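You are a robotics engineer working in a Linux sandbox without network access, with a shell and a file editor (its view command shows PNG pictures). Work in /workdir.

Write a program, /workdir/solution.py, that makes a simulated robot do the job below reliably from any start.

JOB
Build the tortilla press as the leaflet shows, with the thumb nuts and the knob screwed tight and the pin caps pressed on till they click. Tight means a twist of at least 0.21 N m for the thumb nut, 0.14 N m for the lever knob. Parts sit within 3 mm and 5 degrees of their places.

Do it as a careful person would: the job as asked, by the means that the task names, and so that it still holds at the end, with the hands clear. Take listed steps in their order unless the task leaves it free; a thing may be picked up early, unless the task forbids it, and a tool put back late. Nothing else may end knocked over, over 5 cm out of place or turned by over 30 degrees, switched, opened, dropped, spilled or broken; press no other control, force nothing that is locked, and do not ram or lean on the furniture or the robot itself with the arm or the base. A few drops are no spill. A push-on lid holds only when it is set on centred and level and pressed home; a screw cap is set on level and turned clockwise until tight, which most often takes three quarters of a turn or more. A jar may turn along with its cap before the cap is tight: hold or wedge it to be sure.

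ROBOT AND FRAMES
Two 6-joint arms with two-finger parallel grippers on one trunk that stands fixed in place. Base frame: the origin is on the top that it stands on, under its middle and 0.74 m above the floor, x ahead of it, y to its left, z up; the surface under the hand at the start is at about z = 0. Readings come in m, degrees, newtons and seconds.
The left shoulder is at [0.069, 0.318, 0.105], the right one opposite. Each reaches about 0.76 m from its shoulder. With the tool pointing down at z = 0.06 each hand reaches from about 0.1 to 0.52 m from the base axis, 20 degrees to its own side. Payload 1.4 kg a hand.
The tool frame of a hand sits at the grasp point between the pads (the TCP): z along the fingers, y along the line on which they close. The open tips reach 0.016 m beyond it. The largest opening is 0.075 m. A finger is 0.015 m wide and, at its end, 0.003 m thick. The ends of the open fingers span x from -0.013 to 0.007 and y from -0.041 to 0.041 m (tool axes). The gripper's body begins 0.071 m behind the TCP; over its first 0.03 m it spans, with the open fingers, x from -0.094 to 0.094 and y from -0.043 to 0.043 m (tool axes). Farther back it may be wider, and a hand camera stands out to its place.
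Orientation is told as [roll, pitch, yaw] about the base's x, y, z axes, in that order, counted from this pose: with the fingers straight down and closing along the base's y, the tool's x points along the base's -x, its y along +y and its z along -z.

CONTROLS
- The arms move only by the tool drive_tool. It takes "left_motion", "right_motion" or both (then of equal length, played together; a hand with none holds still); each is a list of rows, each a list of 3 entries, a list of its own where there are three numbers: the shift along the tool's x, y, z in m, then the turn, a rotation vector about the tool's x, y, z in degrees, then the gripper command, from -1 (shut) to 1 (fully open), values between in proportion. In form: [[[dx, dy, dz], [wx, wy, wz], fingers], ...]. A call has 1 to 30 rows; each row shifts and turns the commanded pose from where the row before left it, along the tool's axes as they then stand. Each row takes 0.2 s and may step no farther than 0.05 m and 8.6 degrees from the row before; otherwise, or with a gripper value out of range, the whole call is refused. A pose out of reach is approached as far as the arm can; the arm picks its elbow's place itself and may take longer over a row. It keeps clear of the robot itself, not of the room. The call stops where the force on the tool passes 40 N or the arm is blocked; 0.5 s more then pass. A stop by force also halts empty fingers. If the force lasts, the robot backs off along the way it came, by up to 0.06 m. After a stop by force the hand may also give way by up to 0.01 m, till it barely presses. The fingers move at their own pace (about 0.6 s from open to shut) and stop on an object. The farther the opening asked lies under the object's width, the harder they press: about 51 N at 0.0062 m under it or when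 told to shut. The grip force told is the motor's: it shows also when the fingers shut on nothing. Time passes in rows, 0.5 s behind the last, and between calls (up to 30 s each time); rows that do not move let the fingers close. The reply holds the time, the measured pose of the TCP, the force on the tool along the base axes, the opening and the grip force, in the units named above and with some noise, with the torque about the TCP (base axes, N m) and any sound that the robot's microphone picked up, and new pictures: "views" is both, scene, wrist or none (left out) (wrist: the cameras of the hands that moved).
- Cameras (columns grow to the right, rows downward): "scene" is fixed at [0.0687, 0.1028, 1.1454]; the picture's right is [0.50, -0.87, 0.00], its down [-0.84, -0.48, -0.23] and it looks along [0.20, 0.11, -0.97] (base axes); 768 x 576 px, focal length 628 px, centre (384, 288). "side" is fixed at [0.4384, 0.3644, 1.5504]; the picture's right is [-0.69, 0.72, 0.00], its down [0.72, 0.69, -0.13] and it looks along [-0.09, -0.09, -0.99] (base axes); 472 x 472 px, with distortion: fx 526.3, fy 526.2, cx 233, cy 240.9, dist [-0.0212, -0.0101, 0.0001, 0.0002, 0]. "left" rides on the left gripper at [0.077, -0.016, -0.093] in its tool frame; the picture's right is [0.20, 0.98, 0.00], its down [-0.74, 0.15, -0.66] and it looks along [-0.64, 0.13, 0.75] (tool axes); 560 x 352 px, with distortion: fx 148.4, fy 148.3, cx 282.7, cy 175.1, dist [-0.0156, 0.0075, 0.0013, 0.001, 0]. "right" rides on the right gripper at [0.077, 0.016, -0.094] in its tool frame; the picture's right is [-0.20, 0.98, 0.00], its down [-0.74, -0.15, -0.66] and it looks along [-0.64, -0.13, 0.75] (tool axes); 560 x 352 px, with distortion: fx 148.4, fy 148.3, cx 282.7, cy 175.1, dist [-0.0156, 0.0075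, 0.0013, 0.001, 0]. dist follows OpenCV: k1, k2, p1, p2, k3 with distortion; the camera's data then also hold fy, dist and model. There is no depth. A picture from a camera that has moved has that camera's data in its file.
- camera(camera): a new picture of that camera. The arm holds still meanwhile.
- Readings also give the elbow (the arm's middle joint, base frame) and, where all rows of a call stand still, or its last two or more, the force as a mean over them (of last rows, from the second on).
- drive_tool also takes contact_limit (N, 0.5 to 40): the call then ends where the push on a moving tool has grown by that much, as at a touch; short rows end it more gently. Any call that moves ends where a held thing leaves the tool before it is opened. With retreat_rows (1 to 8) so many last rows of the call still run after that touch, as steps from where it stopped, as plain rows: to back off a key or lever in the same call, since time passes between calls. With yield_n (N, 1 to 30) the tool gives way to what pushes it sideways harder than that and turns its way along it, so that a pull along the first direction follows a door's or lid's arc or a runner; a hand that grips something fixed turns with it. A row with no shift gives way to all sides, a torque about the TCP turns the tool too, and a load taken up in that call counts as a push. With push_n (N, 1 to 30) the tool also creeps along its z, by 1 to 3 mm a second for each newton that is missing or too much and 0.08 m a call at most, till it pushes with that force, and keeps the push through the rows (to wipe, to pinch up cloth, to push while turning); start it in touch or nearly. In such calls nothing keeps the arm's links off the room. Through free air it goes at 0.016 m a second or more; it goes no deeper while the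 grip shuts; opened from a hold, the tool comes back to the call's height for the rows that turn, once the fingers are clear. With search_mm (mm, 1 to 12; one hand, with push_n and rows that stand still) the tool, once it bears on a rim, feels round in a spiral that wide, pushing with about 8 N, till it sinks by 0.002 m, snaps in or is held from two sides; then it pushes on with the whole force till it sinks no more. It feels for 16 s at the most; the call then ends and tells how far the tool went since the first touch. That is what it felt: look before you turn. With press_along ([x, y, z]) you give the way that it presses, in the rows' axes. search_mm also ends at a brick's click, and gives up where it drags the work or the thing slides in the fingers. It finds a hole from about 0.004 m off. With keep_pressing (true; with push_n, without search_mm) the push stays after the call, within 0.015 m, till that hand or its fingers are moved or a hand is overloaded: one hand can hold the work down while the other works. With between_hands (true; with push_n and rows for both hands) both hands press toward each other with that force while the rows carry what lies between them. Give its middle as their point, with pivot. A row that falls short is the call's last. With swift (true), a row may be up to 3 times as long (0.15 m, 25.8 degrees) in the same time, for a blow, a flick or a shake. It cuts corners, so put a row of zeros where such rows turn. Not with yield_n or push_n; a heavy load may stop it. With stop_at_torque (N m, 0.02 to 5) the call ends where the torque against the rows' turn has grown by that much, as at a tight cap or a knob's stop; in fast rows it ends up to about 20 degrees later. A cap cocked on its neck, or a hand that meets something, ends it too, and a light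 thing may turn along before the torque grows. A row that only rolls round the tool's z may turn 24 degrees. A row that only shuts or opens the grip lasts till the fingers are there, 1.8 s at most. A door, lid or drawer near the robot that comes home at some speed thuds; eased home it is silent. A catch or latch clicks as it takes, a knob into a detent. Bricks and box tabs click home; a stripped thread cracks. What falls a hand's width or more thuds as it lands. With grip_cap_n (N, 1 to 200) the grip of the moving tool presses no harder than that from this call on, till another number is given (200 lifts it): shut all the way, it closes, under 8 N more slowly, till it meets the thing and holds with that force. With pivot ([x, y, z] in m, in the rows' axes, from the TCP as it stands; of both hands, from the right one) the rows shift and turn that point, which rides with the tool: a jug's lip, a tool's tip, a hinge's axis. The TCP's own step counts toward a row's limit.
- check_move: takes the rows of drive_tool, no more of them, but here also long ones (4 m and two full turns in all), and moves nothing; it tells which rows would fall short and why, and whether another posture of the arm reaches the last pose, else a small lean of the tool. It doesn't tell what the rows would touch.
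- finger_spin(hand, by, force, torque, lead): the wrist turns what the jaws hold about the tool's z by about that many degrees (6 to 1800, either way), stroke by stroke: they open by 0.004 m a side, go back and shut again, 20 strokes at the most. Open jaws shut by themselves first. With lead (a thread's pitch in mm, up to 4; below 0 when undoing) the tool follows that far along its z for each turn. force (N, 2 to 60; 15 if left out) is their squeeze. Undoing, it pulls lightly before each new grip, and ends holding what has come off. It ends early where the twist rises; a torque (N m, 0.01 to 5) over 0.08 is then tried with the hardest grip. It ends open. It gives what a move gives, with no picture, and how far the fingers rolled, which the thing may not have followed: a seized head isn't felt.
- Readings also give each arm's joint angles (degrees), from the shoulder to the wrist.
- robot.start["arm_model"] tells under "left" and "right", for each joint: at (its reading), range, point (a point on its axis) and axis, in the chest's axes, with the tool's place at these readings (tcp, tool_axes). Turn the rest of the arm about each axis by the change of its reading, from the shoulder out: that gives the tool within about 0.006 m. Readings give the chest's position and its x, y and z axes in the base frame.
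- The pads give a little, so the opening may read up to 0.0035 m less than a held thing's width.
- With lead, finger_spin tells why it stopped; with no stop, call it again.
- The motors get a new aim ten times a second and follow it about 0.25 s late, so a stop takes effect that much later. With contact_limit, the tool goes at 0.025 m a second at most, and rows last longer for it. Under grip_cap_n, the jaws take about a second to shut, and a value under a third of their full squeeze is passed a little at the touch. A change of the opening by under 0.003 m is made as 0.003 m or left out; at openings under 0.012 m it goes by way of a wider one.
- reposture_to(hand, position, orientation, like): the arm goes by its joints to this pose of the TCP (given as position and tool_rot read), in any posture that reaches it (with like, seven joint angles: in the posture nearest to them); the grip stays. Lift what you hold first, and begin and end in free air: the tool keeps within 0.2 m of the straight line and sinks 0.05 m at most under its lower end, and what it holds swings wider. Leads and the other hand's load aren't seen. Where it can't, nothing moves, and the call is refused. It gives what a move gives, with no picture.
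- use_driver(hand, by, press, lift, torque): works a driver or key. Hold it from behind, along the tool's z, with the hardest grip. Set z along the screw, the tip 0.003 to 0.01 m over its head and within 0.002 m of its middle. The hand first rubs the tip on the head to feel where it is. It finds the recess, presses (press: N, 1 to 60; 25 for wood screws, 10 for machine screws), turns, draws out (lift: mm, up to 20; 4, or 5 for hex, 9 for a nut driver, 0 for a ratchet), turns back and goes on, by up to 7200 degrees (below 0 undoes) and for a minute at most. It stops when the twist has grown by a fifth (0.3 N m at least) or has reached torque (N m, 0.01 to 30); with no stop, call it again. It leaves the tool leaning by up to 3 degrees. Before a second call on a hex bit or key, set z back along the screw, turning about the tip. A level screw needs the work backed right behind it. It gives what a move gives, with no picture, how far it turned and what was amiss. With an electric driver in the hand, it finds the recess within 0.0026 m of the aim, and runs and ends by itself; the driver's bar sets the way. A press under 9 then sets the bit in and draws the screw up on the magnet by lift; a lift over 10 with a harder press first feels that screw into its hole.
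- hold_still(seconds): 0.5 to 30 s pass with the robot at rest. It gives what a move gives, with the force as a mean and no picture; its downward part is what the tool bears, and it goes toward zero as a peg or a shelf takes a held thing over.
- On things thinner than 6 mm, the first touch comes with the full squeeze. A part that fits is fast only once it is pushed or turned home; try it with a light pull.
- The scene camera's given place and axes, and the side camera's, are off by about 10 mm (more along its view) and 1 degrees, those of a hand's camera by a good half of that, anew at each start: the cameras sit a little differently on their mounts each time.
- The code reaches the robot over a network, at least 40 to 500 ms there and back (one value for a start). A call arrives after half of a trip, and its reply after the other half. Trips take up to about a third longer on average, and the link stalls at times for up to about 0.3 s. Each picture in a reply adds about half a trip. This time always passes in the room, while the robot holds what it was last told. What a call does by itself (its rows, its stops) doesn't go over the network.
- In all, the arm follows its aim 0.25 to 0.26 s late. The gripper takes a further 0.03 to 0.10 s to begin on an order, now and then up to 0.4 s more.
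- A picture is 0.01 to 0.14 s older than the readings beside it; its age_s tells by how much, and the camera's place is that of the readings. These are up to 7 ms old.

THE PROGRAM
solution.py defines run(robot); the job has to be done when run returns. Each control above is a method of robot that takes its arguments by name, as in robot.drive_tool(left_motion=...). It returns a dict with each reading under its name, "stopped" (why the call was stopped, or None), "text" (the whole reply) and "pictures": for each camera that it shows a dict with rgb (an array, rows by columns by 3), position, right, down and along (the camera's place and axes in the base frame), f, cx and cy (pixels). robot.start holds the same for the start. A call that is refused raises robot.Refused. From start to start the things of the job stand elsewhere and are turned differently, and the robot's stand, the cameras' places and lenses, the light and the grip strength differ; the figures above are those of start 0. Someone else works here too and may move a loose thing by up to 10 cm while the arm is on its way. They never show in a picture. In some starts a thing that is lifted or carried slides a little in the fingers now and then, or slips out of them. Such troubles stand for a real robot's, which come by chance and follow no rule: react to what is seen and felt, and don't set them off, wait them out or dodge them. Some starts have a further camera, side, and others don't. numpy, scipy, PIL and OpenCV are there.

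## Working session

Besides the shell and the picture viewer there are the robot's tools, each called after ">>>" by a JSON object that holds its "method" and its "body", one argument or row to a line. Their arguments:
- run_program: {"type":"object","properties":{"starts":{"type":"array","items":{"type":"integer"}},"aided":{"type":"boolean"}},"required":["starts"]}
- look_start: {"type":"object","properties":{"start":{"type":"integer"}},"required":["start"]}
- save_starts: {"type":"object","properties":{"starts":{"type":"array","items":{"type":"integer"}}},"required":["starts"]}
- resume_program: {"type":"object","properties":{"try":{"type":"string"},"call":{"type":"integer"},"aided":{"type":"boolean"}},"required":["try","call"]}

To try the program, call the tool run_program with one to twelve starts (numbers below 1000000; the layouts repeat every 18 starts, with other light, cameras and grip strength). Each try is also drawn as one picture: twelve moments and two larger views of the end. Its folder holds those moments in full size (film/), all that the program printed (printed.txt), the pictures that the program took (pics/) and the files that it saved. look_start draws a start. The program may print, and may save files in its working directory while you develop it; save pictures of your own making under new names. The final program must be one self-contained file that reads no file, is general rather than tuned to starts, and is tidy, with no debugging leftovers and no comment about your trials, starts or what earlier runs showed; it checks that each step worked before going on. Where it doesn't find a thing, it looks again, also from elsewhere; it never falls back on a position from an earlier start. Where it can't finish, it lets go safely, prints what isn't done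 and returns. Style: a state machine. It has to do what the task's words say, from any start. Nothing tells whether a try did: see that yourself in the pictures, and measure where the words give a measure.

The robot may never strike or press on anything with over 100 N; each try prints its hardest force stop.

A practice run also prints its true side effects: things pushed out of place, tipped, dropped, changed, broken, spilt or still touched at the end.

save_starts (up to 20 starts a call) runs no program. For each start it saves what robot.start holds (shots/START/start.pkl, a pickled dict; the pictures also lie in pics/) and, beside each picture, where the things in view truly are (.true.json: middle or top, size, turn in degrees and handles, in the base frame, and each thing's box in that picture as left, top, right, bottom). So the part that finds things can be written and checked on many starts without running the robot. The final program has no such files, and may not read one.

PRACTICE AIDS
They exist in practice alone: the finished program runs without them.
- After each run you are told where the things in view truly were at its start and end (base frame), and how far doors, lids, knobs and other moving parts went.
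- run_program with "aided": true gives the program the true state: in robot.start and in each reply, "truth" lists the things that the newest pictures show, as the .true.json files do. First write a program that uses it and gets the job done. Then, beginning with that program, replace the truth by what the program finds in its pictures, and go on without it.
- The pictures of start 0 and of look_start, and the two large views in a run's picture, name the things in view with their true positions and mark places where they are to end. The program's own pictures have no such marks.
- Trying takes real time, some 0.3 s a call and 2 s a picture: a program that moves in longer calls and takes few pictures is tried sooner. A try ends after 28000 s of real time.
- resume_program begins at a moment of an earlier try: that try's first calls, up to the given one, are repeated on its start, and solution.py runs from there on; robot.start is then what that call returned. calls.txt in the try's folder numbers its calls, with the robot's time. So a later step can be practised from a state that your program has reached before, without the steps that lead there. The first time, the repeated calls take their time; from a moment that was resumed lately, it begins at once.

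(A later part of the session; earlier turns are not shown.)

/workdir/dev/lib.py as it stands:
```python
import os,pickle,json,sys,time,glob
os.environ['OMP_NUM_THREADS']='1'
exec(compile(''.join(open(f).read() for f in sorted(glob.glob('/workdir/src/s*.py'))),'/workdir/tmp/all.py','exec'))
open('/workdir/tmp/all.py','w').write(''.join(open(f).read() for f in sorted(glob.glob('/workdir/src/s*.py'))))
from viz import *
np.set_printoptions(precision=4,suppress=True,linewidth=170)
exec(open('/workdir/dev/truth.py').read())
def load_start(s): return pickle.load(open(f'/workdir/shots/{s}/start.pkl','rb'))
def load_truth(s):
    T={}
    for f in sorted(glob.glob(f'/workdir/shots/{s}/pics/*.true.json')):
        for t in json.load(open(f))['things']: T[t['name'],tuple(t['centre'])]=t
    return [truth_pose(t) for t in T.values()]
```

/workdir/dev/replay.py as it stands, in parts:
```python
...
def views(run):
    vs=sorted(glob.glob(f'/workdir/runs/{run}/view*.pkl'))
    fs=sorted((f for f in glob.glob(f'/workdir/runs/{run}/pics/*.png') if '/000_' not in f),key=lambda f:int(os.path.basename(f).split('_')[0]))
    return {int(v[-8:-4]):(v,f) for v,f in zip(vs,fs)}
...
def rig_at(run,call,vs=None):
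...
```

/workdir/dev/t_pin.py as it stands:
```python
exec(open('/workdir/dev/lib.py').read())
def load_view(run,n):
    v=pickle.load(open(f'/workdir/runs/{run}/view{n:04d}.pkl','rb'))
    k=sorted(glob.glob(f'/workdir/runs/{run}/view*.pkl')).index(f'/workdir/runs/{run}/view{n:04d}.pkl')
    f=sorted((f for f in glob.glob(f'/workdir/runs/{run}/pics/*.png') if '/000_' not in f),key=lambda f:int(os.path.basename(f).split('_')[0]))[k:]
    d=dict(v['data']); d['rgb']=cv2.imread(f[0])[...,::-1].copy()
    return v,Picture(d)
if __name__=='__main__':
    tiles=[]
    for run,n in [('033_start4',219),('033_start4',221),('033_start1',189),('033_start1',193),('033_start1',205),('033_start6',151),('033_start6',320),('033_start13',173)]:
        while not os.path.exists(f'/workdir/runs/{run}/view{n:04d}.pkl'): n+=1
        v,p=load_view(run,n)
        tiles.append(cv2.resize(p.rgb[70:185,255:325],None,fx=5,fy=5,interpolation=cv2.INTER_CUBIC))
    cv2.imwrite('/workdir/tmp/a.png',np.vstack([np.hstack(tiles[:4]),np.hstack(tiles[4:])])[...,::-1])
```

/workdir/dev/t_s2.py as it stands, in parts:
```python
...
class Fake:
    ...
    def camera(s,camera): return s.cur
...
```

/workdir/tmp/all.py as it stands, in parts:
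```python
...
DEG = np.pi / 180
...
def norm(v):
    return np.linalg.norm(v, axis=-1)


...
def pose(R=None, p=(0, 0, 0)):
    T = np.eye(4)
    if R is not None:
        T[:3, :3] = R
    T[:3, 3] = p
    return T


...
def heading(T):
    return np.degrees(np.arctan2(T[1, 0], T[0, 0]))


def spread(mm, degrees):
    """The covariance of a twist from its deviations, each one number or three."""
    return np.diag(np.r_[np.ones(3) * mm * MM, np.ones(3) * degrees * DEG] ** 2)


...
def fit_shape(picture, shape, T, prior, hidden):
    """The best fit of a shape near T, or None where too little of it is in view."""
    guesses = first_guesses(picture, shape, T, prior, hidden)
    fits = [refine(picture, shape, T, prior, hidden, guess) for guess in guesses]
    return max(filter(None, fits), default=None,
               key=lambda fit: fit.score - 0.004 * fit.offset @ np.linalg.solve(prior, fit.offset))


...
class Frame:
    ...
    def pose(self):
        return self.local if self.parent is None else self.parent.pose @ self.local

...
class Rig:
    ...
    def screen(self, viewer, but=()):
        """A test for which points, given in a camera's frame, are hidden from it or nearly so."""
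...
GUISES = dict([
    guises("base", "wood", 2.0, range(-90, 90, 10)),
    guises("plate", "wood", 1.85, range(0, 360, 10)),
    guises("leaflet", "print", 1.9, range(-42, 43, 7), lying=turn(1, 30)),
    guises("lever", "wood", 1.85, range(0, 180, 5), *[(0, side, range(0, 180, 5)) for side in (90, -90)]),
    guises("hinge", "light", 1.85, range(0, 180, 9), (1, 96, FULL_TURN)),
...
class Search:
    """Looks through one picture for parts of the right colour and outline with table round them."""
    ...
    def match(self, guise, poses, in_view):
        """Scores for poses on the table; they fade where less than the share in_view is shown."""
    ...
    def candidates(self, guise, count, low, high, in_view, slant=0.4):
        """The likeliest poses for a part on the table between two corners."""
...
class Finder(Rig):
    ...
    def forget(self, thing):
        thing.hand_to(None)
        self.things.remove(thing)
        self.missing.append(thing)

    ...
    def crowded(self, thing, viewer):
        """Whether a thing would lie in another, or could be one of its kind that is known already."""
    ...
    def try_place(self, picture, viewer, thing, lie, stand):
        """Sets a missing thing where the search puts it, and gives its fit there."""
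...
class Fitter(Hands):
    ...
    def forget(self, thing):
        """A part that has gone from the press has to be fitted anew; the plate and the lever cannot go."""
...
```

```bash
cd /workdir; cat src/s12*
```

```text
# ---------------------------------------------------------------------------------------------
# Fitting the parts to the press
# ---------------------------------------------------------------------------------------------

THREAD_RUN, THREAD_PITCH = 0.006, 0.001
SNAP_RUN, PIN_PLAY = 0.0036, 0.0026


def thread_of(kind):
    """How far over its seat a part comes to rest before it is screwed down."""
    return THREAD_RUN if kind in SCREWED else 0.0


def sits(thing, T, above=0.0):
    """Whether a part is believed to be at T, or up to that far before it."""
    how = HANDLING[thing.kind]
    keys = how.keys[:1] if thing.kind in SWIVELLING else how.keys
    misses = apply(inv(T) @ thing.pose, keys) - keys
    along = misses @ how.way
    return along.max() < above + 0.0035 and norm(misses - np.outer(along, how.way)).max() < 0.006


class Fitter(Hands):
    """fitted holds the parts on the press by their step's name, and done counts the finished steps."""

    def __init__(self, robot):
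        super().__init__(robot)
        self.base = next(thing for thing in self.missing if thing.kind == "base")
        self.fitted, self.done = {"base": self.base}, 0

    @property
    def step(self):
        return LEAFLET[min(self.done, len(LEAFLET) - 1)]

    @property
    def anchor(self):
        return self.fitted[self.step.anchor]

    @property
    def pin(self):
        """The pin that this step's cap goes on."""
        return self.fitted[self.step.name.replace("cap", "pin")] if self.step.kind == "cap" else None

    def loose(self, kind):
        return [thing for thing in self.things if thing.kind == kind and thing.parent is None]

    def forget(self, thing):
        """A part that has gone from the press has to be fitted anew; the plate and the lever cannot go."""
        if thing.kind in SWIVELLING and thing in self.fitted.values():
            return thing.hand_to(self.base)
        super().forget(thing)
        for number, step in enumerate(LEAFLET):
            if self.fitted.get(step.name) is thing:
                del self.fitted[step.name]
                self.done = min(self.done, number)
        if thing is self.base:
            raise Trouble("the base is not where it was")

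    def nudge(self, mm, *parts):
        """Allows that the base has been pushed, and those of parts that can swing swung, by about that much."""
        self.base.blur(self.base.looseness((mm, mm, 0.01), (0.01, 0.01, mm / 3)))
        for part in parts:
            if part.kind in SWIVELLING:
                pivot = part.pose @ shift(*HANDLING[part.kind].keys[0])
                part.blur(part.looseness((mm / 3, mm / 3, 0.01), (0.01, 0.01, 0.6 * mm), pivot))

    def seat_near(self, T):
        """Of the like seats of this step's part on its anchor, the one that is turned most as T."""
        seats = self.step.seat @ HANDLING[self.step.kind].seat_turns
        return min(seats, key=lambda seat: apart(self.anchor.pose @ seat, T)[1])

    def square_up(self, thing):
        """Of a thing's like turns, counts from the one that stands upright and faces like the base."""
        turns = HANDLING[thing.kind].turns
        poses = inv(self.base.pose) @ thing.pose @ turns
        thing.rebase(turns[(2 * poses[:, 2, 2] + poses[:, 0, 0]).argmax()])

    def insert(self, arm, anchor, seat, travel):
        """Moves the held part from that far off to its seat on anchor; tells which hands looked on."""
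        thing, how, other = arm.held, HANDLING[arm.held.kind], self.other(arm)
        run, guides, viewers = thread_of(thing.kind), [self.base], [arm]
        if thing.kind == "cap":
            run, guides, viewers = SNAP_RUN, [self.base, self.pin], [other, arm]
        hover, rest = raised(seat, travel, how.way), raised(seat, run, how.way)
        for attempt in range(3):
            if thing.kind in WATCHED or (attempt and thing.kind != "cap"):
                postures = self.line(arm, self.holding_at(arm, anchor.pose @ rest))
                if self.watch(other, thing, self.base, postures=postures):
                    viewers = [other, arm]
            self.nudge(1, anchor)
            self.align(arm, viewers, anchor, hover, *guides)
            short = self.work_in(arm, self.holding_at(arm, anchor.pose @ rest), -anchor.pose[:3, :3] @ how.way,
                                 travel - CLEARANCE - run)
            if short < 0.0035 and how.way is not Z:
                return viewers
            for viewer in viewers:
                self.look(viewer, thing, self.base)
            droop = 0.0035 * (thing.kind in SWIVELLING)
            if short < 0.0035 + droop and sits(thing, anchor.pose @ rest, droop):
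                return viewers
            self.slide(arm, self.holding_at(arm, anchor.pose @ hover), 0.005)
        raise Trouble(f"the {thing.kind} does not go into its place")

    def leave(self, arm, anchor):
        """Lets go of a part that is now on the press."""
        thing = arm.held
        self.let_go(arm, anchor if anchor.kind in SWIVELLING else self.base)
        self.square_up(thing)
        self.nudge(0.3)
        thing.blur(thing.looseness(0.7, 0.5))
        self.draw_off(arm, Z if HANDLING[thing.kind].way is Z else -arm.hand.pose[:3, 2])

    def take_again(self, thing, anchor, seat, travel):
        """Grips a part that is on the press and moves it to seat; tells which hands looked on."""
        _, arm, _, grip, way, *_ = self.plan_regrip(thing)
        self.park(self.other(arm))
        self.travel(arm, self.reach(arm, raised(thing.pose @ grip, HOVER, way)), HANDLING[thing.kind].width + WIDE)
        self.look(arm, thing, self.base)
        self.grasp(arm, thing, grip, way)
        viewers = self.insert(arm, anchor, seat, travel)
        self.leave(arm, anchor)
        return viewers

    def check_seat(self, viewers, height):
        """Looks whether this step's part sits that high over its seat; if so, believes its fit."""
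        thing, anchor = self.fitted[self.step.name], self.anchor
        for viewer in viewers:
            self.look(viewer, thing, thing.parent, self.base)
        place = anchor.pose @ raised(self.seat_near(thing.pose), height)
        if sits(thing, place):
            offset, information = untwist(inv(thing.pose) @ place), np.linalg.inv(spread(*PLAY[thing.kind]))
            self.belief.absorb(anchor, thing, Fit(offset, information, information @ offset, 1, 1))

    def thread_left(self, thing):
        return np.clip((inv(self.anchor.pose @ self.step.seat) @ thing.pose)[2, 3], 0, THREAD_RUN)

    def screw(self, thing, arm, axis, grip, sweep):
        """Screws a part down about axis, given on the anchor, till slow strokes cannot turn it."""
        slowly, stuck, lead = False, 0, np.zeros(6)
        for _ in range(int(3000 / sweep) + 12):
            T = raised(self.anchor.pose @ axis, self.thread_left(thing) - 0.5 * MM)
            self.settle(arm, T @ grip, 1.5 * MM, tries=2)
            resisted, turned = self.stroke(arm, thing, T, grip, sweep, slowly)
            angle = (30 - heading(turned)) % 360 - 30
            thing.local = thing.local @ shift(z=-min(angle / 360 * THREAD_PITCH, self.thread_left(thing)))
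            stuck = stuck + 1 if slowly and resisted and angle < 12 else 0
            if stuck >= (1 if self.thread_left(thing) < THREAD_PITCH else 3):
                return
            slowly, lead = resisted, self.swing_back(arm, thing, T, grip, angle, lead)
            if norm(turned[:2, 3]) > 0.0025:
                self.nudge(1.5, self.anchor)
                self.look(arm, thing, self.anchor, self.base)
        raise Trouble(f"the {thing.kind} does not get tight")

    def steady_pin(self, arm, T):
        """Has the other hand hold the pin's head against the bracket, clear of this hand at T."""
        holds, costs = self.rate_pairs(arm, T[None], self.pin)
        if not np.isfinite(costs).any():
            raise Trouble("the other hand cannot hold the pin")
        other, hold = self.other(arm), holds[costs.argmin()]
        if not np.isfinite(self.space(other, without=[self.pin]).rate(hold, -hold[:3, 2], HOVER)):
            self.park(arm)
        self.take_hold(other, self.pin, inv(self.pin.pose) @ hold)
        way = -self.anchor.pose[:3, 1]
        self.wiggle_to(other, raised(other.hand.pose, 0.002, way), 3.5 * way)

    def press_cap(self, arm):
        """Presses the cap and its pin together, lets go of the pin and sets the cap against the bracket."""
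        other, way = self.other(arm), self.anchor.pose[:3, 1]
        self.press_together({arm: way, other: -way})
        self.nudge(2)
        self.let_go(other)
        self.draw_off(other, -other.hand.pose[:3, 2])
        if self.snaps:
            self.wiggle_to(arm, raised(arm.hand.pose, PIN_PLAY, way), 2 * way)
            self.pin.local = self.pin.local @ shift(y=PIN_PLAY)


# ---------------------------------------------------------------------------------------------
# The job as a state machine: each state returns the next one
# ---------------------------------------------------------------------------------------------

ATTEMPTS_A_STEP = 20
STRAIGHT, STRAIGHT_ENOUGH = 0.0012, 0.0025


class Job(Fitter):
    def __init__(self, robot):
        super().__init__(robot)
        self.attempts, self.tight, self.move = 0, False, None

    def run(self, state):
        while state:
            try:
                state = state()
            except (Trouble, np.linalg.LinAlgError) as trouble:
                print(f"{self.step.name}: {trouble}")
                for arm in self.arms:
                    arm.mishaps.append(arm.hand.pose)
                self.attempts += 1
                state = self.recover
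            if self.attempts > ATTEMPTS_A_STEP:
                state = self.give_up()

    def survey(self):
        """Finds the parts and measures them from close by."""
        for arm in self.arms:
            self.wrist_picture(arm)
        self.tour(lambda: self.missing)
        for arm in self.arms:
            self.base.seen_close = False
            self.inspect(self.base, [arm])
        if self.base in self.missing:
            raise Trouble("the base is not to be found")
        for thing in sorted(self.things, key=lambda thing: -thing.centre[1]):
            if thing.kind != "leaflet" and thing.parent is None:
                self.inspect(thing, self.nearest_arms(thing))
        return self.next_step

    def next_step(self):
        """Picks the state that takes the present step further."""
        if self.done == len(LEAFLET):
            return self.finish
        if self.base in self.missing:
            return self.survey
        thing = self.fitted.get(self.step.name)
        if thing is None:
            return self.review if self.step.kind == "pin" else self.choose
        if thing.kind == "cap":
            return self.review if self.snaps else self.press
        if self.tight:
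            return self.review if thing.kind == "knob" else self.tick_off
        if not sits(thing, self.anchor.pose @ self.seat_near(thing.pose), thread_of(thing.kind)):
            return self.refit
        return self.tighten if thing.kind in SCREWED else self.tick_off

    def tick_off(self):
        print(f"{self.step.name}: done")
        self.done += 1
        self.attempts, self.snaps, self.tight = 0, 0, False
        for arm in self.arms:
            arm.mishaps.clear()
        return self.next_step

    def choose(self):
        """Looks for this step's part and plans its move."""
        kind = self.step.kind
        self.attempts += 1
        self.scan_with("scene")
        self.seek(kind, lambda: not self.loose(kind))
        for thing in self.loose(kind):
            self.inspect(thing, self.nearest_arms(thing))
        if not self.loose(kind):
            self.attempts += 6
            raise Trouble(f"no {kind} is to be found")
        upright = [thing for thing in self.loose(kind) if thing.guise.upright]
        if upright:
            self.move = self.plan_move(upright, self.anchor.pose @ self.step.seat, self.pin)
        else:
            self.move = self.plan_righting(self.loose(kind)[0])
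        return self.fetch

    def fetch(self):
        """Picks the part up, unless it or its neighbours turn out to lie elsewhere."""
        _, arm, thing, grip, way, *_ = self.move
        opening, expected, missing = HANDLING[thing.kind].width + WIDE, thing.pose, len(self.missing)
        self.park(self.other(arm))
        self.travel(arm, self.reach(arm, raised(thing.pose @ grip, HOVER, way)), opening)
        if not self.look(arm, thing, others=5):
            arm.mishaps.append(thing.pose @ grip)
            if thing in self.things:
                self.forget(thing)
        if len(self.missing) > missing:
            self.scan_with(arm)
            return self.choose
        distance, angle = apart(expected, thing.pose)
        room = self.space(arm, opening, [thing]).rate(thing.pose @ grip, way, HOVER)
        if distance > 0.008 or angle > 6 or not np.isfinite(room):
            return self.choose
        upright = thing.guise.upright
        self.grasp(arm, thing, grip, way)
        self.draw_off(arm, way)
        self.look(arm, thing)
        if not upright:
            return self.put_away
        return self.set_down if self.move.is_relay else self.fit

    def put_away(self):
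        """Finds a place on the table for the held part, unless its grip cannot set it upright."""
        move = self.plan_set_down(self.move.arm)
        self.move = move or self.move
        return self.set_down if move else self.hand_over

    def hand_over(self):
        """Has the other hand take the held part by a proper grip."""
        giver, taker, thing = self.move.arm, self.other(self.move.arm), self.move.thing
        self.attempts += 1
        q, grip = self.plan_hand_over(giver)
        self.travel(giver, q)
        self.look(giver, thing)
        way = -(thing.pose @ grip)[:3, 2]
        self.travel(taker, self.reach(taker, raised(thing.pose @ grip, HOVER, way)), HANDLING[thing.kind].width + WIDE)
        if not self.look(taker, thing):
            raise Trouble(f"the {taker.name} hand does not see the {thing.kind}")
        self.grasp(taker, thing, grip, way)
        giver.held, giver.joints.load, self.move = None, [], self.move._replace(arm=taker)
        self.let_go(giver)
        self.draw_off(giver, -giver.hand.pose[:3, 2])
        self.park(giver)
        self.look(taker, thing)
        return self.put_away

    def set_down(self):
        """Puts the held part on the table."""
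        _, arm, thing, _, _, place, _ = self.move
        self.travel(arm, self.reach(arm, self.holding_at(arm, raised(place, 0.02))))
        self.look(arm, thing, others=4)
        self.settle(arm, self.holding_at(arm, raised(place, 0.012)), 2 * MM, tries=2)
        self.wiggle_to(arm, self.holding_at(arm, raised(place, -0.002)))
        if self.short_of(arm, self.holding_at(arm, place), -Z) > 0.005:
            raise Trouble(f"something is in the way under the {thing.kind}")
        self.let_go(arm)
        self.square_up(thing)
        stand = shift(*thing.pose[:2, 3]) @ turn(2, heading(thing.pose))
        thing.put(None, stand @ thing.guise.lying, spread(0.01, 0.01))
        thing.blur(thing.looseness((3, 3, 0.15), (0.05, 0.05, 2)))
        thing.doubt_lie(thing.kind in self.upset)
        self.draw_off(arm, Z)
        self.look(arm, thing)
        return self.next_step

    def fit(self):
        """Brings the held part to its seat; a cap is pressed on at once."""
        _, arm, thing, _, _, place, _ = self.move
        how, anchor, seat = HANDLING[thing.kind], self.anchor, self.seat_near(place)
        if self.pin:
            self.steady_pin(arm, self.holding_at(arm, anchor.pose @ seat))
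        self.travel(arm, self.reach(arm, self.holding_at(arm, anchor.pose @ raised(seat, how.travel, how.way))))
        viewers = self.insert(arm, anchor, seat, how.travel)
        self.fitted[self.step.name] = thing
        if self.pin:
            self.press_cap(arm)
        self.leave(arm, anchor)
        self.check_seat(viewers, thread_of(thing.kind))
        return self.next_step

    def refit(self):
        """Takes a part again that has not stayed in its place."""
        thing = self.fitted[self.step.name]
        self.attempts += 1
        viewers = self.take_again(thing, self.anchor, self.seat_near(thing.pose), HANDLING[thing.kind].travel)
        self.check_seat(viewers, thread_of(thing.kind))
        return self.next_step

    def tighten(self):
        """Screws down a nut or the knob that stands on its thread."""
        thing, anchor = self.fitted[self.step.name], self.anchor
        _, arm, axis, grip, sweep = self.plan_strokes(thing, anchor.pose @ self.step.seat)
        start = raised(axis, self.thread_left(thing)) @ grip
        axis, first_grip = inv(anchor.pose) @ axis, inv(thing.pose) @ start
        self.park(self.other(arm))
        self.travel(arm, self.reach(arm, raised(start, 0.02)), HANDLING[thing.kind].width + WIDE)
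        seen = self.look(arm, thing, anchor, self.base)
        self.close_in(arm, thing, first_grip, Z, 0.02)
        if not seen:
            self.squeeze(arm, thing)
        self.screw(thing, arm, axis, grip, sweep)
        self.tight = True
        self.let_go(arm)
        thing.blur(thing.looseness((0.3, 0.3, 3), 0.3))
        self.nudge(2, anchor)
        self.draw_off(arm, Z)
        self.check_seat([arm], 0)
        if not sits(thing, anchor.pose @ self.seat_near(thing.pose)):
            self.tight = False
            raise Trouble(f"the {thing.kind} has jammed over its seat")
        return self.next_step

    def press(self):
        """Takes a loose cap and its pin anew, with the stiffest holds, and presses them together."""
        cap = self.fitted[self.step.name]
        arm = min(self.arms, key=lambda arm: arm.side * self.anchor.pose[1, 1])
        poses, costs = self.rate_holds(arm, cap)
        costs = costs + self.rate_pairs(arm, poses, self.pin)[1].min(0, initial=np.inf)
        if not np.isfinite(costs).any():
            raise Trouble("the hands cannot hold the cap and its pin")
        self.park(arm)
        self.steady_pin(arm, poses[costs.argmin()])
        self.take_hold(arm, cap, inv(cap.pose) @ poses[costs.argmin()])
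        self.press_cap(arm)
        self.let_go(arm)
        self.draw_off(arm, -arm.hand.pose[:3, 2])
        if not self.snaps:
            raise Trouble("the cap does not click")
        return self.next_step

    def review(self):
        """Sets the plate or the lever right: its hole before the pin goes in, and its free end afterwards."""
        step = [step for step in LEAFLET[:self.done] if step.kind in SWIVELLING][-1]
        thing, (pivot, end), pinned = self.fitted[step.name], HANDLING[step.kind].keys, self.step.kind != "pin"
        self.nudge(2.5, thing)
        thing.blur(thing.looseness((0.01 if pinned else 2, 0.01, 0.01), 0.01))
        seen = False
        for arm in self.arms:
            self.watch(arm, thing, self.base, key=int(pinned))
            seen |= self.look(arm, thing, self.base)
        if not seen:
            raise Trouble(f"the {thing.kind} is not to be seen")
        seat = inv(self.base.pose) @ thing.pose
        (along, _, _), (_, aside, _) = apply(inv(step.seat) @ seat, (pivot, end)) - (pivot, end)
        if abs(aside if pinned else along) < min(STRAIGHT * (1 + self.attempts / 8), STRAIGHT_ENOUGH):
            return self.tick_off if pinned else self.choose
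        self.attempts += 2
        swing = shift(*pivot) @ turn(2, aside / (pivot - end)[0] / DEG) @ shift(*-pivot)
        self.take_again(thing, self.base, seat @ swing if pinned else step.seat, 0.002)
        return self.review

    def recover(self):
        """Frees both hands, putting down what they carry."""
        self.nudge(2)
        self.upset.add(self.step.kind)
        for arm in self.arms:
            if arm.opening == SHUT and arm.held in (None, *self.fitted.values()):
                self.let_go(arm, self.anchor if arm.held and arm.held.kind in ("pad", "knob") else self.base)
                self.draw_off(arm, -arm.hand.pose[:3, 2])
        for arm in self.arms + self.arms[:1]:
            with suppress(Trouble):
                if not arm.held:
                    self.park(arm)
        for arm in self.arms:
            if arm.held:
                self.set_fingers(arm, SHUT)
                self.look(arm, arm.held)
                self.scan_with("scene")
                return self.put_away
        return self.next_step

    def finish(self):
        for arm in self.arms:
            self.park(arm)
        print("The tortilla press is built.")

    def give_up(self):
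        """Puts down what the hands hold and draws them back."""
        for arm in self.arms:
            with suppress(Trouble):
                if arm.held not in (None, *self.fitted.values()):
                    self.move = self.plan_set_down(arm) or self.move
                    self.set_down()
            with suppress(Trouble):
                if arm.opening == SHUT:
                    self.let_go(arm)
                    self.draw_off(arm, Z)
                self.park(arm)
        print("Not done:", ", ".join(step.name for step in LEAFLET[self.done:]) or "drawing the hands back")


def run(robot):
    job = Job(robot)
    job.run(job.survey)
```

```bash
cd /workdir; cat src/s04*; cat dev/t_lie.py; grep -E "DROP|RESULT|TROUBLE|LIE" runs/047_start48/log.txt | cut -c1-200 | head -40
```

```text
# ---------------------------------------------------------------------------------------------
# What is believed: a tree of frames under one Kalman filter
# ---------------------------------------------------------------------------------------------

def evidence(fit, prior):
    """The log likelihood of a fit under a prior, up to a constant."""
    offset = np.linalg.solve(np.linalg.inv(prior) + fit.information, fit.pull)
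    return (fit.pull @ offset - np.linalg.slogdet(np.eye(6) + fit.information @ prior)[1]) / 2


class Belief:
    def __init__(self):
        self.frames = []
        self.covariance = np.zeros((0, 0))

    def add(self, frame, covariance):
        """Makes room for a frame's errors and tells where they stand in the state."""
        old = len(self.covariance)
        self.covariance = np.pad(self.covariance, (0, len(covariance)))
        self.covariance[old:, old:] = covariance
        self.frames.append(frame)
        return slice(old, old + len(covariance))

    def relation(self, viewer, frame):
        """The pose of frame in viewer, its Jacobian by the state, and its covariance."""
        T = inv(viewer.pose) @ frame.pose
        A = frame.jacobian() - adjoint(inv(T)) @ viewer.jacobian()
        return T, A, A @ self.covariance @ A.T + frame.roughness

    def absorb(self, viewer, frame, fit):
        """Takes in a fit of frame as seen from viewer."""
        T, A, before = self.relation(viewer, frame)
        gain = np.linalg.solve(before, A @ self.covariance).T
        after = np.linalg.inv(np.linalg.inv(before) + fit.information)
        offset = after @ fit.pull
        goal = T @ twist(A @ gain @ offset)
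        for _ in range(2):
            errors = gain @ offset
            for each in self.frames:
                each.correct(errors[each.span])
            offset = untwist(inv(frame.pose) @ viewer.pose @ goal)
        self.covariance -= gain @ (before - after) @ gain.T
        self.covariance = (self.covariance + self.covariance.T) / 2


class Frame:
    """A frame whose pose in its parent, or in the room, is estimated."""

    roughness = spread(0.1, 0.04)

    def __init__(self, belief, parent, local, covariance):
        self.belief, self.parent, self.local = belief, parent, local
        self.span = belief.add(self, covariance)

    @property
    def pose(self):
        return self.local if self.parent is None else self.parent.pose @ self.local

    def own_jacobian(self):
        return np.eye(6)

    def jacobian(self):
        if self.parent is None:
            J = np.zeros((6, len(self.belief.covariance)))
        else:
            J = adjoint(inv(self.local)) @ self.parent.jacobian()
        J[:, self.span] += self.own_jacobian()
        return J

    def correct(self, error):
        self.local = self.local @ twist(error)

    def blur(self, covariance, keep=1.0):
        """Keeps a share of the frame's present error and adds a fresh one."""
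        P = self.belief.covariance
        P[self.span] *= keep
        P[:, self.span] *= keep
        P[self.span, self.span] += covariance

    def put(self, parent, local, covariance):
        """Sets the frame anew, forgetting where it was."""
        self.parent, self.local = parent, local
        self.blur(covariance, keep=0)

    def rebase(self, T):
        """Takes another frame, which stands at T in this one, for its own."""
        A, P = adjoint(inv(T)), self.belief.covariance
        self.local = self.local @ T
        P[self.span] = A @ P[self.span]
        P[:, self.span] = P[:, self.span] @ A.T

    def hand_to(self, parent):
        """Changes the parent and keeps the pose."""
        J, T = self.jacobian(), self.pose
        self.parent, self.local = parent, T if parent is None else inv(parent.pose) @ T
        if parent is not None:
            J -= adjoint(inv(self.local)) @ parent.jacobian()
        P = self.belief.covariance
        P[self.span] = J @ P
        P[:, self.span] = P @ J.T


class Thing(Frame):
    """A part of some kind, lying in the guise numbered lie.

    proof counts the marks seen that tell its one end from the other, and lie_proofs those for each
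    of its guises, if it may have tumbled.
    """

    proof, lie, lie_proofs, seen_close = 0.0, 0, None, False

    def __init__(self, belief, kind):
        super().__init__(belief, None, shift(), spread(0.01, 0.01))
        self.kind = kind
        if kind == "leaflet":
            self.roughness = spread(4, 1)

    @property
    def shape(self):
        return SHAPES[self.kind]

    @property
    def guise(self):
        return GUISES[self.kind][self.lie]

    @property
    def lie_unsure(self):
        return self.lie_proofs is not None and np.diff(np.sort(self.lie_proofs))[-1] < 2 * PROVEN

    def doubt_lie(self, doubted=True):
        count = len(GUISES[self.kind])
        self.lie_proofs = np.zeros(count) if doubted and count > 1 else None

    @property
    def centre(self):
        return apply(self.pose, self.shape.middle)

    def looseness(self, mm, degrees, axes=None):
        """The covariance of shifts and turns along axes (the room's if None) about its middle."""
        axes = pose(None, self.centre) if axes is None else axes
        A = adjoint(inv(self.pose) @ axes)
        covariance = A @ spread(mm, degrees) @ A.T
        if self.kind in ("nut", "knob"):
            covariance[5] = covariance[:, 5] = 0
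        return covariance


from replay import *
import re
for run in sys.argv[1:]:
    vs=views(run)
    for l in open(f'/workdir/runs/{run}/log.txt'):
        m=re.match(r'\[(\d+) \d+s\] LIE (True|False) (\w+) (\d) .* el (\d+) d (\d+)',l)
        if m and int(m.group(6))<330 and int(m.group(5))<50:
            c,kind=int(m.group(1)),m.group(3); job,v,p=rig_at(run,c,vs); a=job.arms[v['camera']=='right']
            t=min((t for t in job.things if t.kind==kind),key=lambda t:norm(t.centre-a.hand.pose[:3,3])); t.doubt_lie()
            r=Finder.tell_lie(job,p,a.camera,t); print(run[-2:],c,kind,r,t.lie,t.lie_proofs.round(1),'was',l.split('[')[2].split(']')[0])
[54 145s] DROP pin [177.88 556.05  70.53] tilt 6
[70 187s] LIE True pin 1 [-6.  0. -6.] el 30 d 213 0.3s
[70 187s] TROUBLE no pin is to be found
[76 202s] LIE True pin 2 [-0.34 -3.03  0.  ] el 27 d 179 0.3s
[76 202s] TROUBLE no pin is to be found
[82 218s] LIE True pin 2 [-0.09 -3.54  0.  ] el 27 d 178 0.3s
[84 223s] LIE True pin 1 [-6.  0. -6.] el 33 d 204 0.2s
[85 226s] RESULT pin upright [([169.0, 568.0, 8.0], np.int64(1))]
[98 258s] DROP nut [ 176.66 -543.     52.83] tilt 22
[105 270s] LIE False pin 1 [-6.  0. -6.] el 73 d 1033 0.0s
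[107 275s] LIE False pin 1 [-6.  0. -6.] el 10 d 1065 0.0s
[109 279s] LIE False pin 1 [-6.  0. -6.] el 6 d 985 0.0s
[109 279s] LIE True nut 0 [ 0. -6. -6. -6.] el 31 d 186 0.3s
[111 283s] LIE False pin 1 [-6.  0. -6.] el 5 d 1123 0.0s
[111 283s] LIE True nut 0 [  0. -12. -12. -12.] el 30 d 187 0.2s
[112 287s] RESULT nut upright [([223.0, -557.0, 8.0], np.int64(0))]
[123 312s] DROP cap [ 171.36 -618.84   61.13] tilt 34
[130 322s] LIE False pin 1 [-6.  0. -6.] el 73 d 1033 0.0s
[132 327s] LIE False pin 1 [-6.  0. -6.] el 9 d 1100 0.0s
[134 330s] LIE False pin 1 [-6.  0. -6.] el 5 d 1035 0.0s
[134 330s] LIE True cap 0 [ 0. -6.] el 31 d 188 0.2s
[136 334s] LIE False pin 1 [-6.  0. -6.] el 5 d 1138 0.0s
[136 334s] LIE True cap 0 [  0. -12.] el 30 d 188 0.1s
[137 338s] RESULT cap upright [([243.0, -572.0, 11.0], np.int64(0))]
[149 363s] DROP pad [ 232.33 -237.9    47.93] tilt 8
[156 374s] LIE False pin 1 [-6.  0. -6.] el 73 d 1033 0.0s
[158 382s] LIE True pad 0 [ 0. -6.] el 32 d 201 0.3s
[158 382s] LIE False pin 1 [-6.  0. -6.] el 6 d 943 0.0s
[160 386s] LIE True pad 0 [  0. -12.] el 32 d 198 0.3s
[160 386s] LIE False pin 1 [-6.  0. -6.] el 6 d 973 0.0s
[164 402s] LIE False pin 1 [-6.  0. -6.] el 12 d 651 0.0s
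[164 402s] RESULT pad upright [([242.0, -229.0, 9.0], np.int64(0))]
```

```bash
cd /workdir/dev; export OMP_NUM_THREADS=1; cat replay.py; cat > /tmp/t1.py <<'E'
from replay import *
for run,c,kind in [('047_start48',70,'pin'),('047_start48',76,'pin'),('047_start48',82,'pin'),('047_start50',116,'pin'),('047_start50',121,'pin')]:
    vs=views(run); job,v,p=rig_at(run,c,vs); a=job.arms[v['camera']=='right']
    print(run,c,[ (t.kind,(t.centre*1000).round()) for t in job.things if t.kind==kind], [(t.kind,(t.centre*1000).round()) for t in job.missing])
    cand=[t for t in job.things+job.missing if t.kind==kind]
    t=min(cand,key=lambda t:norm(t.centre-a.hand.pose[:3,3]))
    hidden=job.screen(a.camera,[t]); centre=t.centre
    search=Search(p,a.camera.pose,hidden)
    if t in job.things: job.forget(t)
    for lie,guise in enumerate(GUISES[kind]):
        spin = np.r_[0, 0, 0, guise.lying[2, :3]] * 0.45 * (guise.yaws.step % 360) * DEG
        for stand in search.candidates(guise,2,centre-0.02,centre+0.02,0.9,slant=0.2):
            T=search.into@stand@guise.lying
            fit=fit_shape(p,t.shape,T,spread(2,2)+np.outer(spin,spin),hidden)
            m=search.match(guise,stand[None],0.9)[0]
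            f2=job.try_place(p,a.camera,t,lie,stand)
            print(' lie',lie,(stand[:2,3]*1000).round(),round(heading(stand)),'match %.2f'%m,'fit',fit and (round(fit.score,2),fit.size),'crowded',job.crowded(t,a.camera),'place',f2 and (round(f2.score,2),f2.size))
E
python3 /tmp/t1.py 2>&1 | tail -40 || true; cp /tmp/t1.py t_pin.py; python3 t_pin.py
```

```text
from t_s2 import *
def views(run):
    vs=sorted(glob.glob(f'/workdir/runs/{run}/view*.pkl'))
    fs=sorted((f for f in glob.glob(f'/workdir/runs/{run}/pics/*.png') if '/000_' not in f),key=lambda f:int(os.path.basename(f).split('_')[0]))
    return {int(v[-8:-4]):(v,f) for v,f in zip(vs,fs)}
def load_view(vf):
    v=pickle.load(open(vf[0],'rb')); d=dict(v['data']); d['rgb']=cv2.imread(vf[1])[...,::-1].copy(); return v,Picture(d)
def load_cp(run,call):
    class U(pickle.Unpickler):
        def persistent_load(s,i): return Fake(None) if i=='robot' else globals()[i[6:]]
    f=[f for f in sorted(glob.glob(f'/workdir/runs/{run}/cp*.pkl')) if int(os.path.basename(f)[2:6])<=call][-1]
    return U(open(f,'rb')).load()[1]
def rig_at(run,call,vs=None):
    "the last checkpoint before a view, with arms and things set as they were at that view"
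    vs=vs or views(run); call=max(c for c in vs if c<=call); v,p=load_view(vs[call]); job=load_cp(run,call)
    pool=job.things+job.missing; job.things=[]
    for k,T,fitted in v['things']:
        t=min((t for t in pool if t.kind==k),key=lambda t:norm(t.pose[:3,3]-T[:3,3])); pool.remove(t); job.things.append(t); t.want=T
    job.missing=pool
    for a in job.arms:
        q,a.width,C,H,held=v['arms'][a.name]; a.joints.move_to(q); a.aim=q; a.opening=a.width; a.hand.local=inv(a.tool.pose)@H; a.camera.local=inv(H)@C
        a.held=None if held is None else job.things[held]
        if a.held: a.held.parent=a.hand
    for t in sorted(job.things,key=lambda t:t.parent is not None): t.local=t.want if t.parent is None else inv(t.parent.pose)@t.want
    return job,v,p
Traceback (most recent call last):
  File "/tmp/t1.py", line 1, in <module>
    from replay import *
ModuleNotFoundError: No module named 'replay'
047_start48 70 [('pin', array([365., 156.,  11.])), ('pin', array([169., 568.,   8.]))] []
 lie 0 [185. 544.] -12 match 0.96 fit (np.float64(0.08), np.float64(118.05048164660056)) crowded False place None
 lie 0 [189. 557.] 162 match 0.91 fit (np.float64(0.15), np.float64(78.60000000000001)) crowded False place None
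 lie 1 [185. 559.] -177 match 0.95 fit (np.float64(0.19), np.float64(65.2)) crowded False place None
 lie 2 [186. 553.] 15 match 0.81 fit (np.float64(0.1), np.float64(118.0)) crowded False place None
047_start48 76 [('pin', array([365., 156.,  11.])), ('pin', array([169., 568.,   8.]))] []
 lie 0 [186. 543.] -3 match 0.96 fit (np.float64(0.09), np.float64(118.81971938450508)) crowded False place None
 lie 0 [177. 555.] -113 match 0.93 fit (np.float64(0.26), np.float64(98.6)) crowded False place (np.float64(0.27), np.float64(99.4))
 lie 1 [187. 543.] 7 match 0.95 fit (np.float64(0.08), np.float64(131.70356815809222)) crowded False place None
 lie 1 [179. 558.] -146 match 0.93 fit (np.float64(0.43), np.float64(97.0)) crowded False place (np.float64(0.42), np.float64(96.4))
 lie 2 [186. 553.] 15 match 0.81 fit (np.float64(0.09), np.float64(119.6)) crowded False place None
047_start48 82 [('pin', array([365., 156.,  11.])), ('pin', array([169., 568.,   8.]))] []
 lie 0 [184. 544.] -22 match 0.95 fit (np.float64(0.09), np.float64(118.0327757862369)) crowded False place None
 lie 0 [187. 562.] 177 match 0.92 fit (np.float64(0.16), np.float64(77.6)) crowded False place None
 lie 1 [186. 542.] -1 match 0.96 fit (np.float64(0.08), np.float64(129.92774165340126)) crowded False place None
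 lie 1 [186. 559.] 179 match 0.96 fit (np.float64(0.17), np.float64(63.6)) crowded False place None
 lie 2 [186. 553.] 14 match 0.81 fit (np.float64(0.09), np.float64(118.19999999999999)) crowded False place None
047_start50 116 [('pin', array([361., 421.,  11.])), ('pin', array([244.,  61.,   8.]))] []
 lie 0 [246.  46.] -135 match 0.61 fit (np.float64(0.12), np.float64(83.0)) crowded False place None
 lie 1 [243.  41.] -88 match 0.68 fit (np.float64(0.1), np.float64(50.4)) crowded False place None
 lie 2 [252.  42.] -4 match 0.63 fit (np.float64(0.08), np.float64(83.8)) crowded False place None
047_start50 121 [('pin', array([361., 421.,  11.])), ('pin', array([245.,  63.,  11.]))] []
 lie 0 [259.  45.] 113 match 0.75 fit (np.float64(0.14), np.float64(80.0)) crowded False place None
 lie 1 [259.  36.] 87 match 0.73 fit (np.float64(0.08), np.float64(90.19999999999999)) crowded False place None
 lie 1 [249.  54.] -145 match 0.55 fit (np.float64(0.02), np.float64(74.00000000000001)) crowded False place None
 lie 2 [253.  49.] -19 match 0.49 fit (np.float64(0.08), np.float64(102.0)) crowded False place None
```

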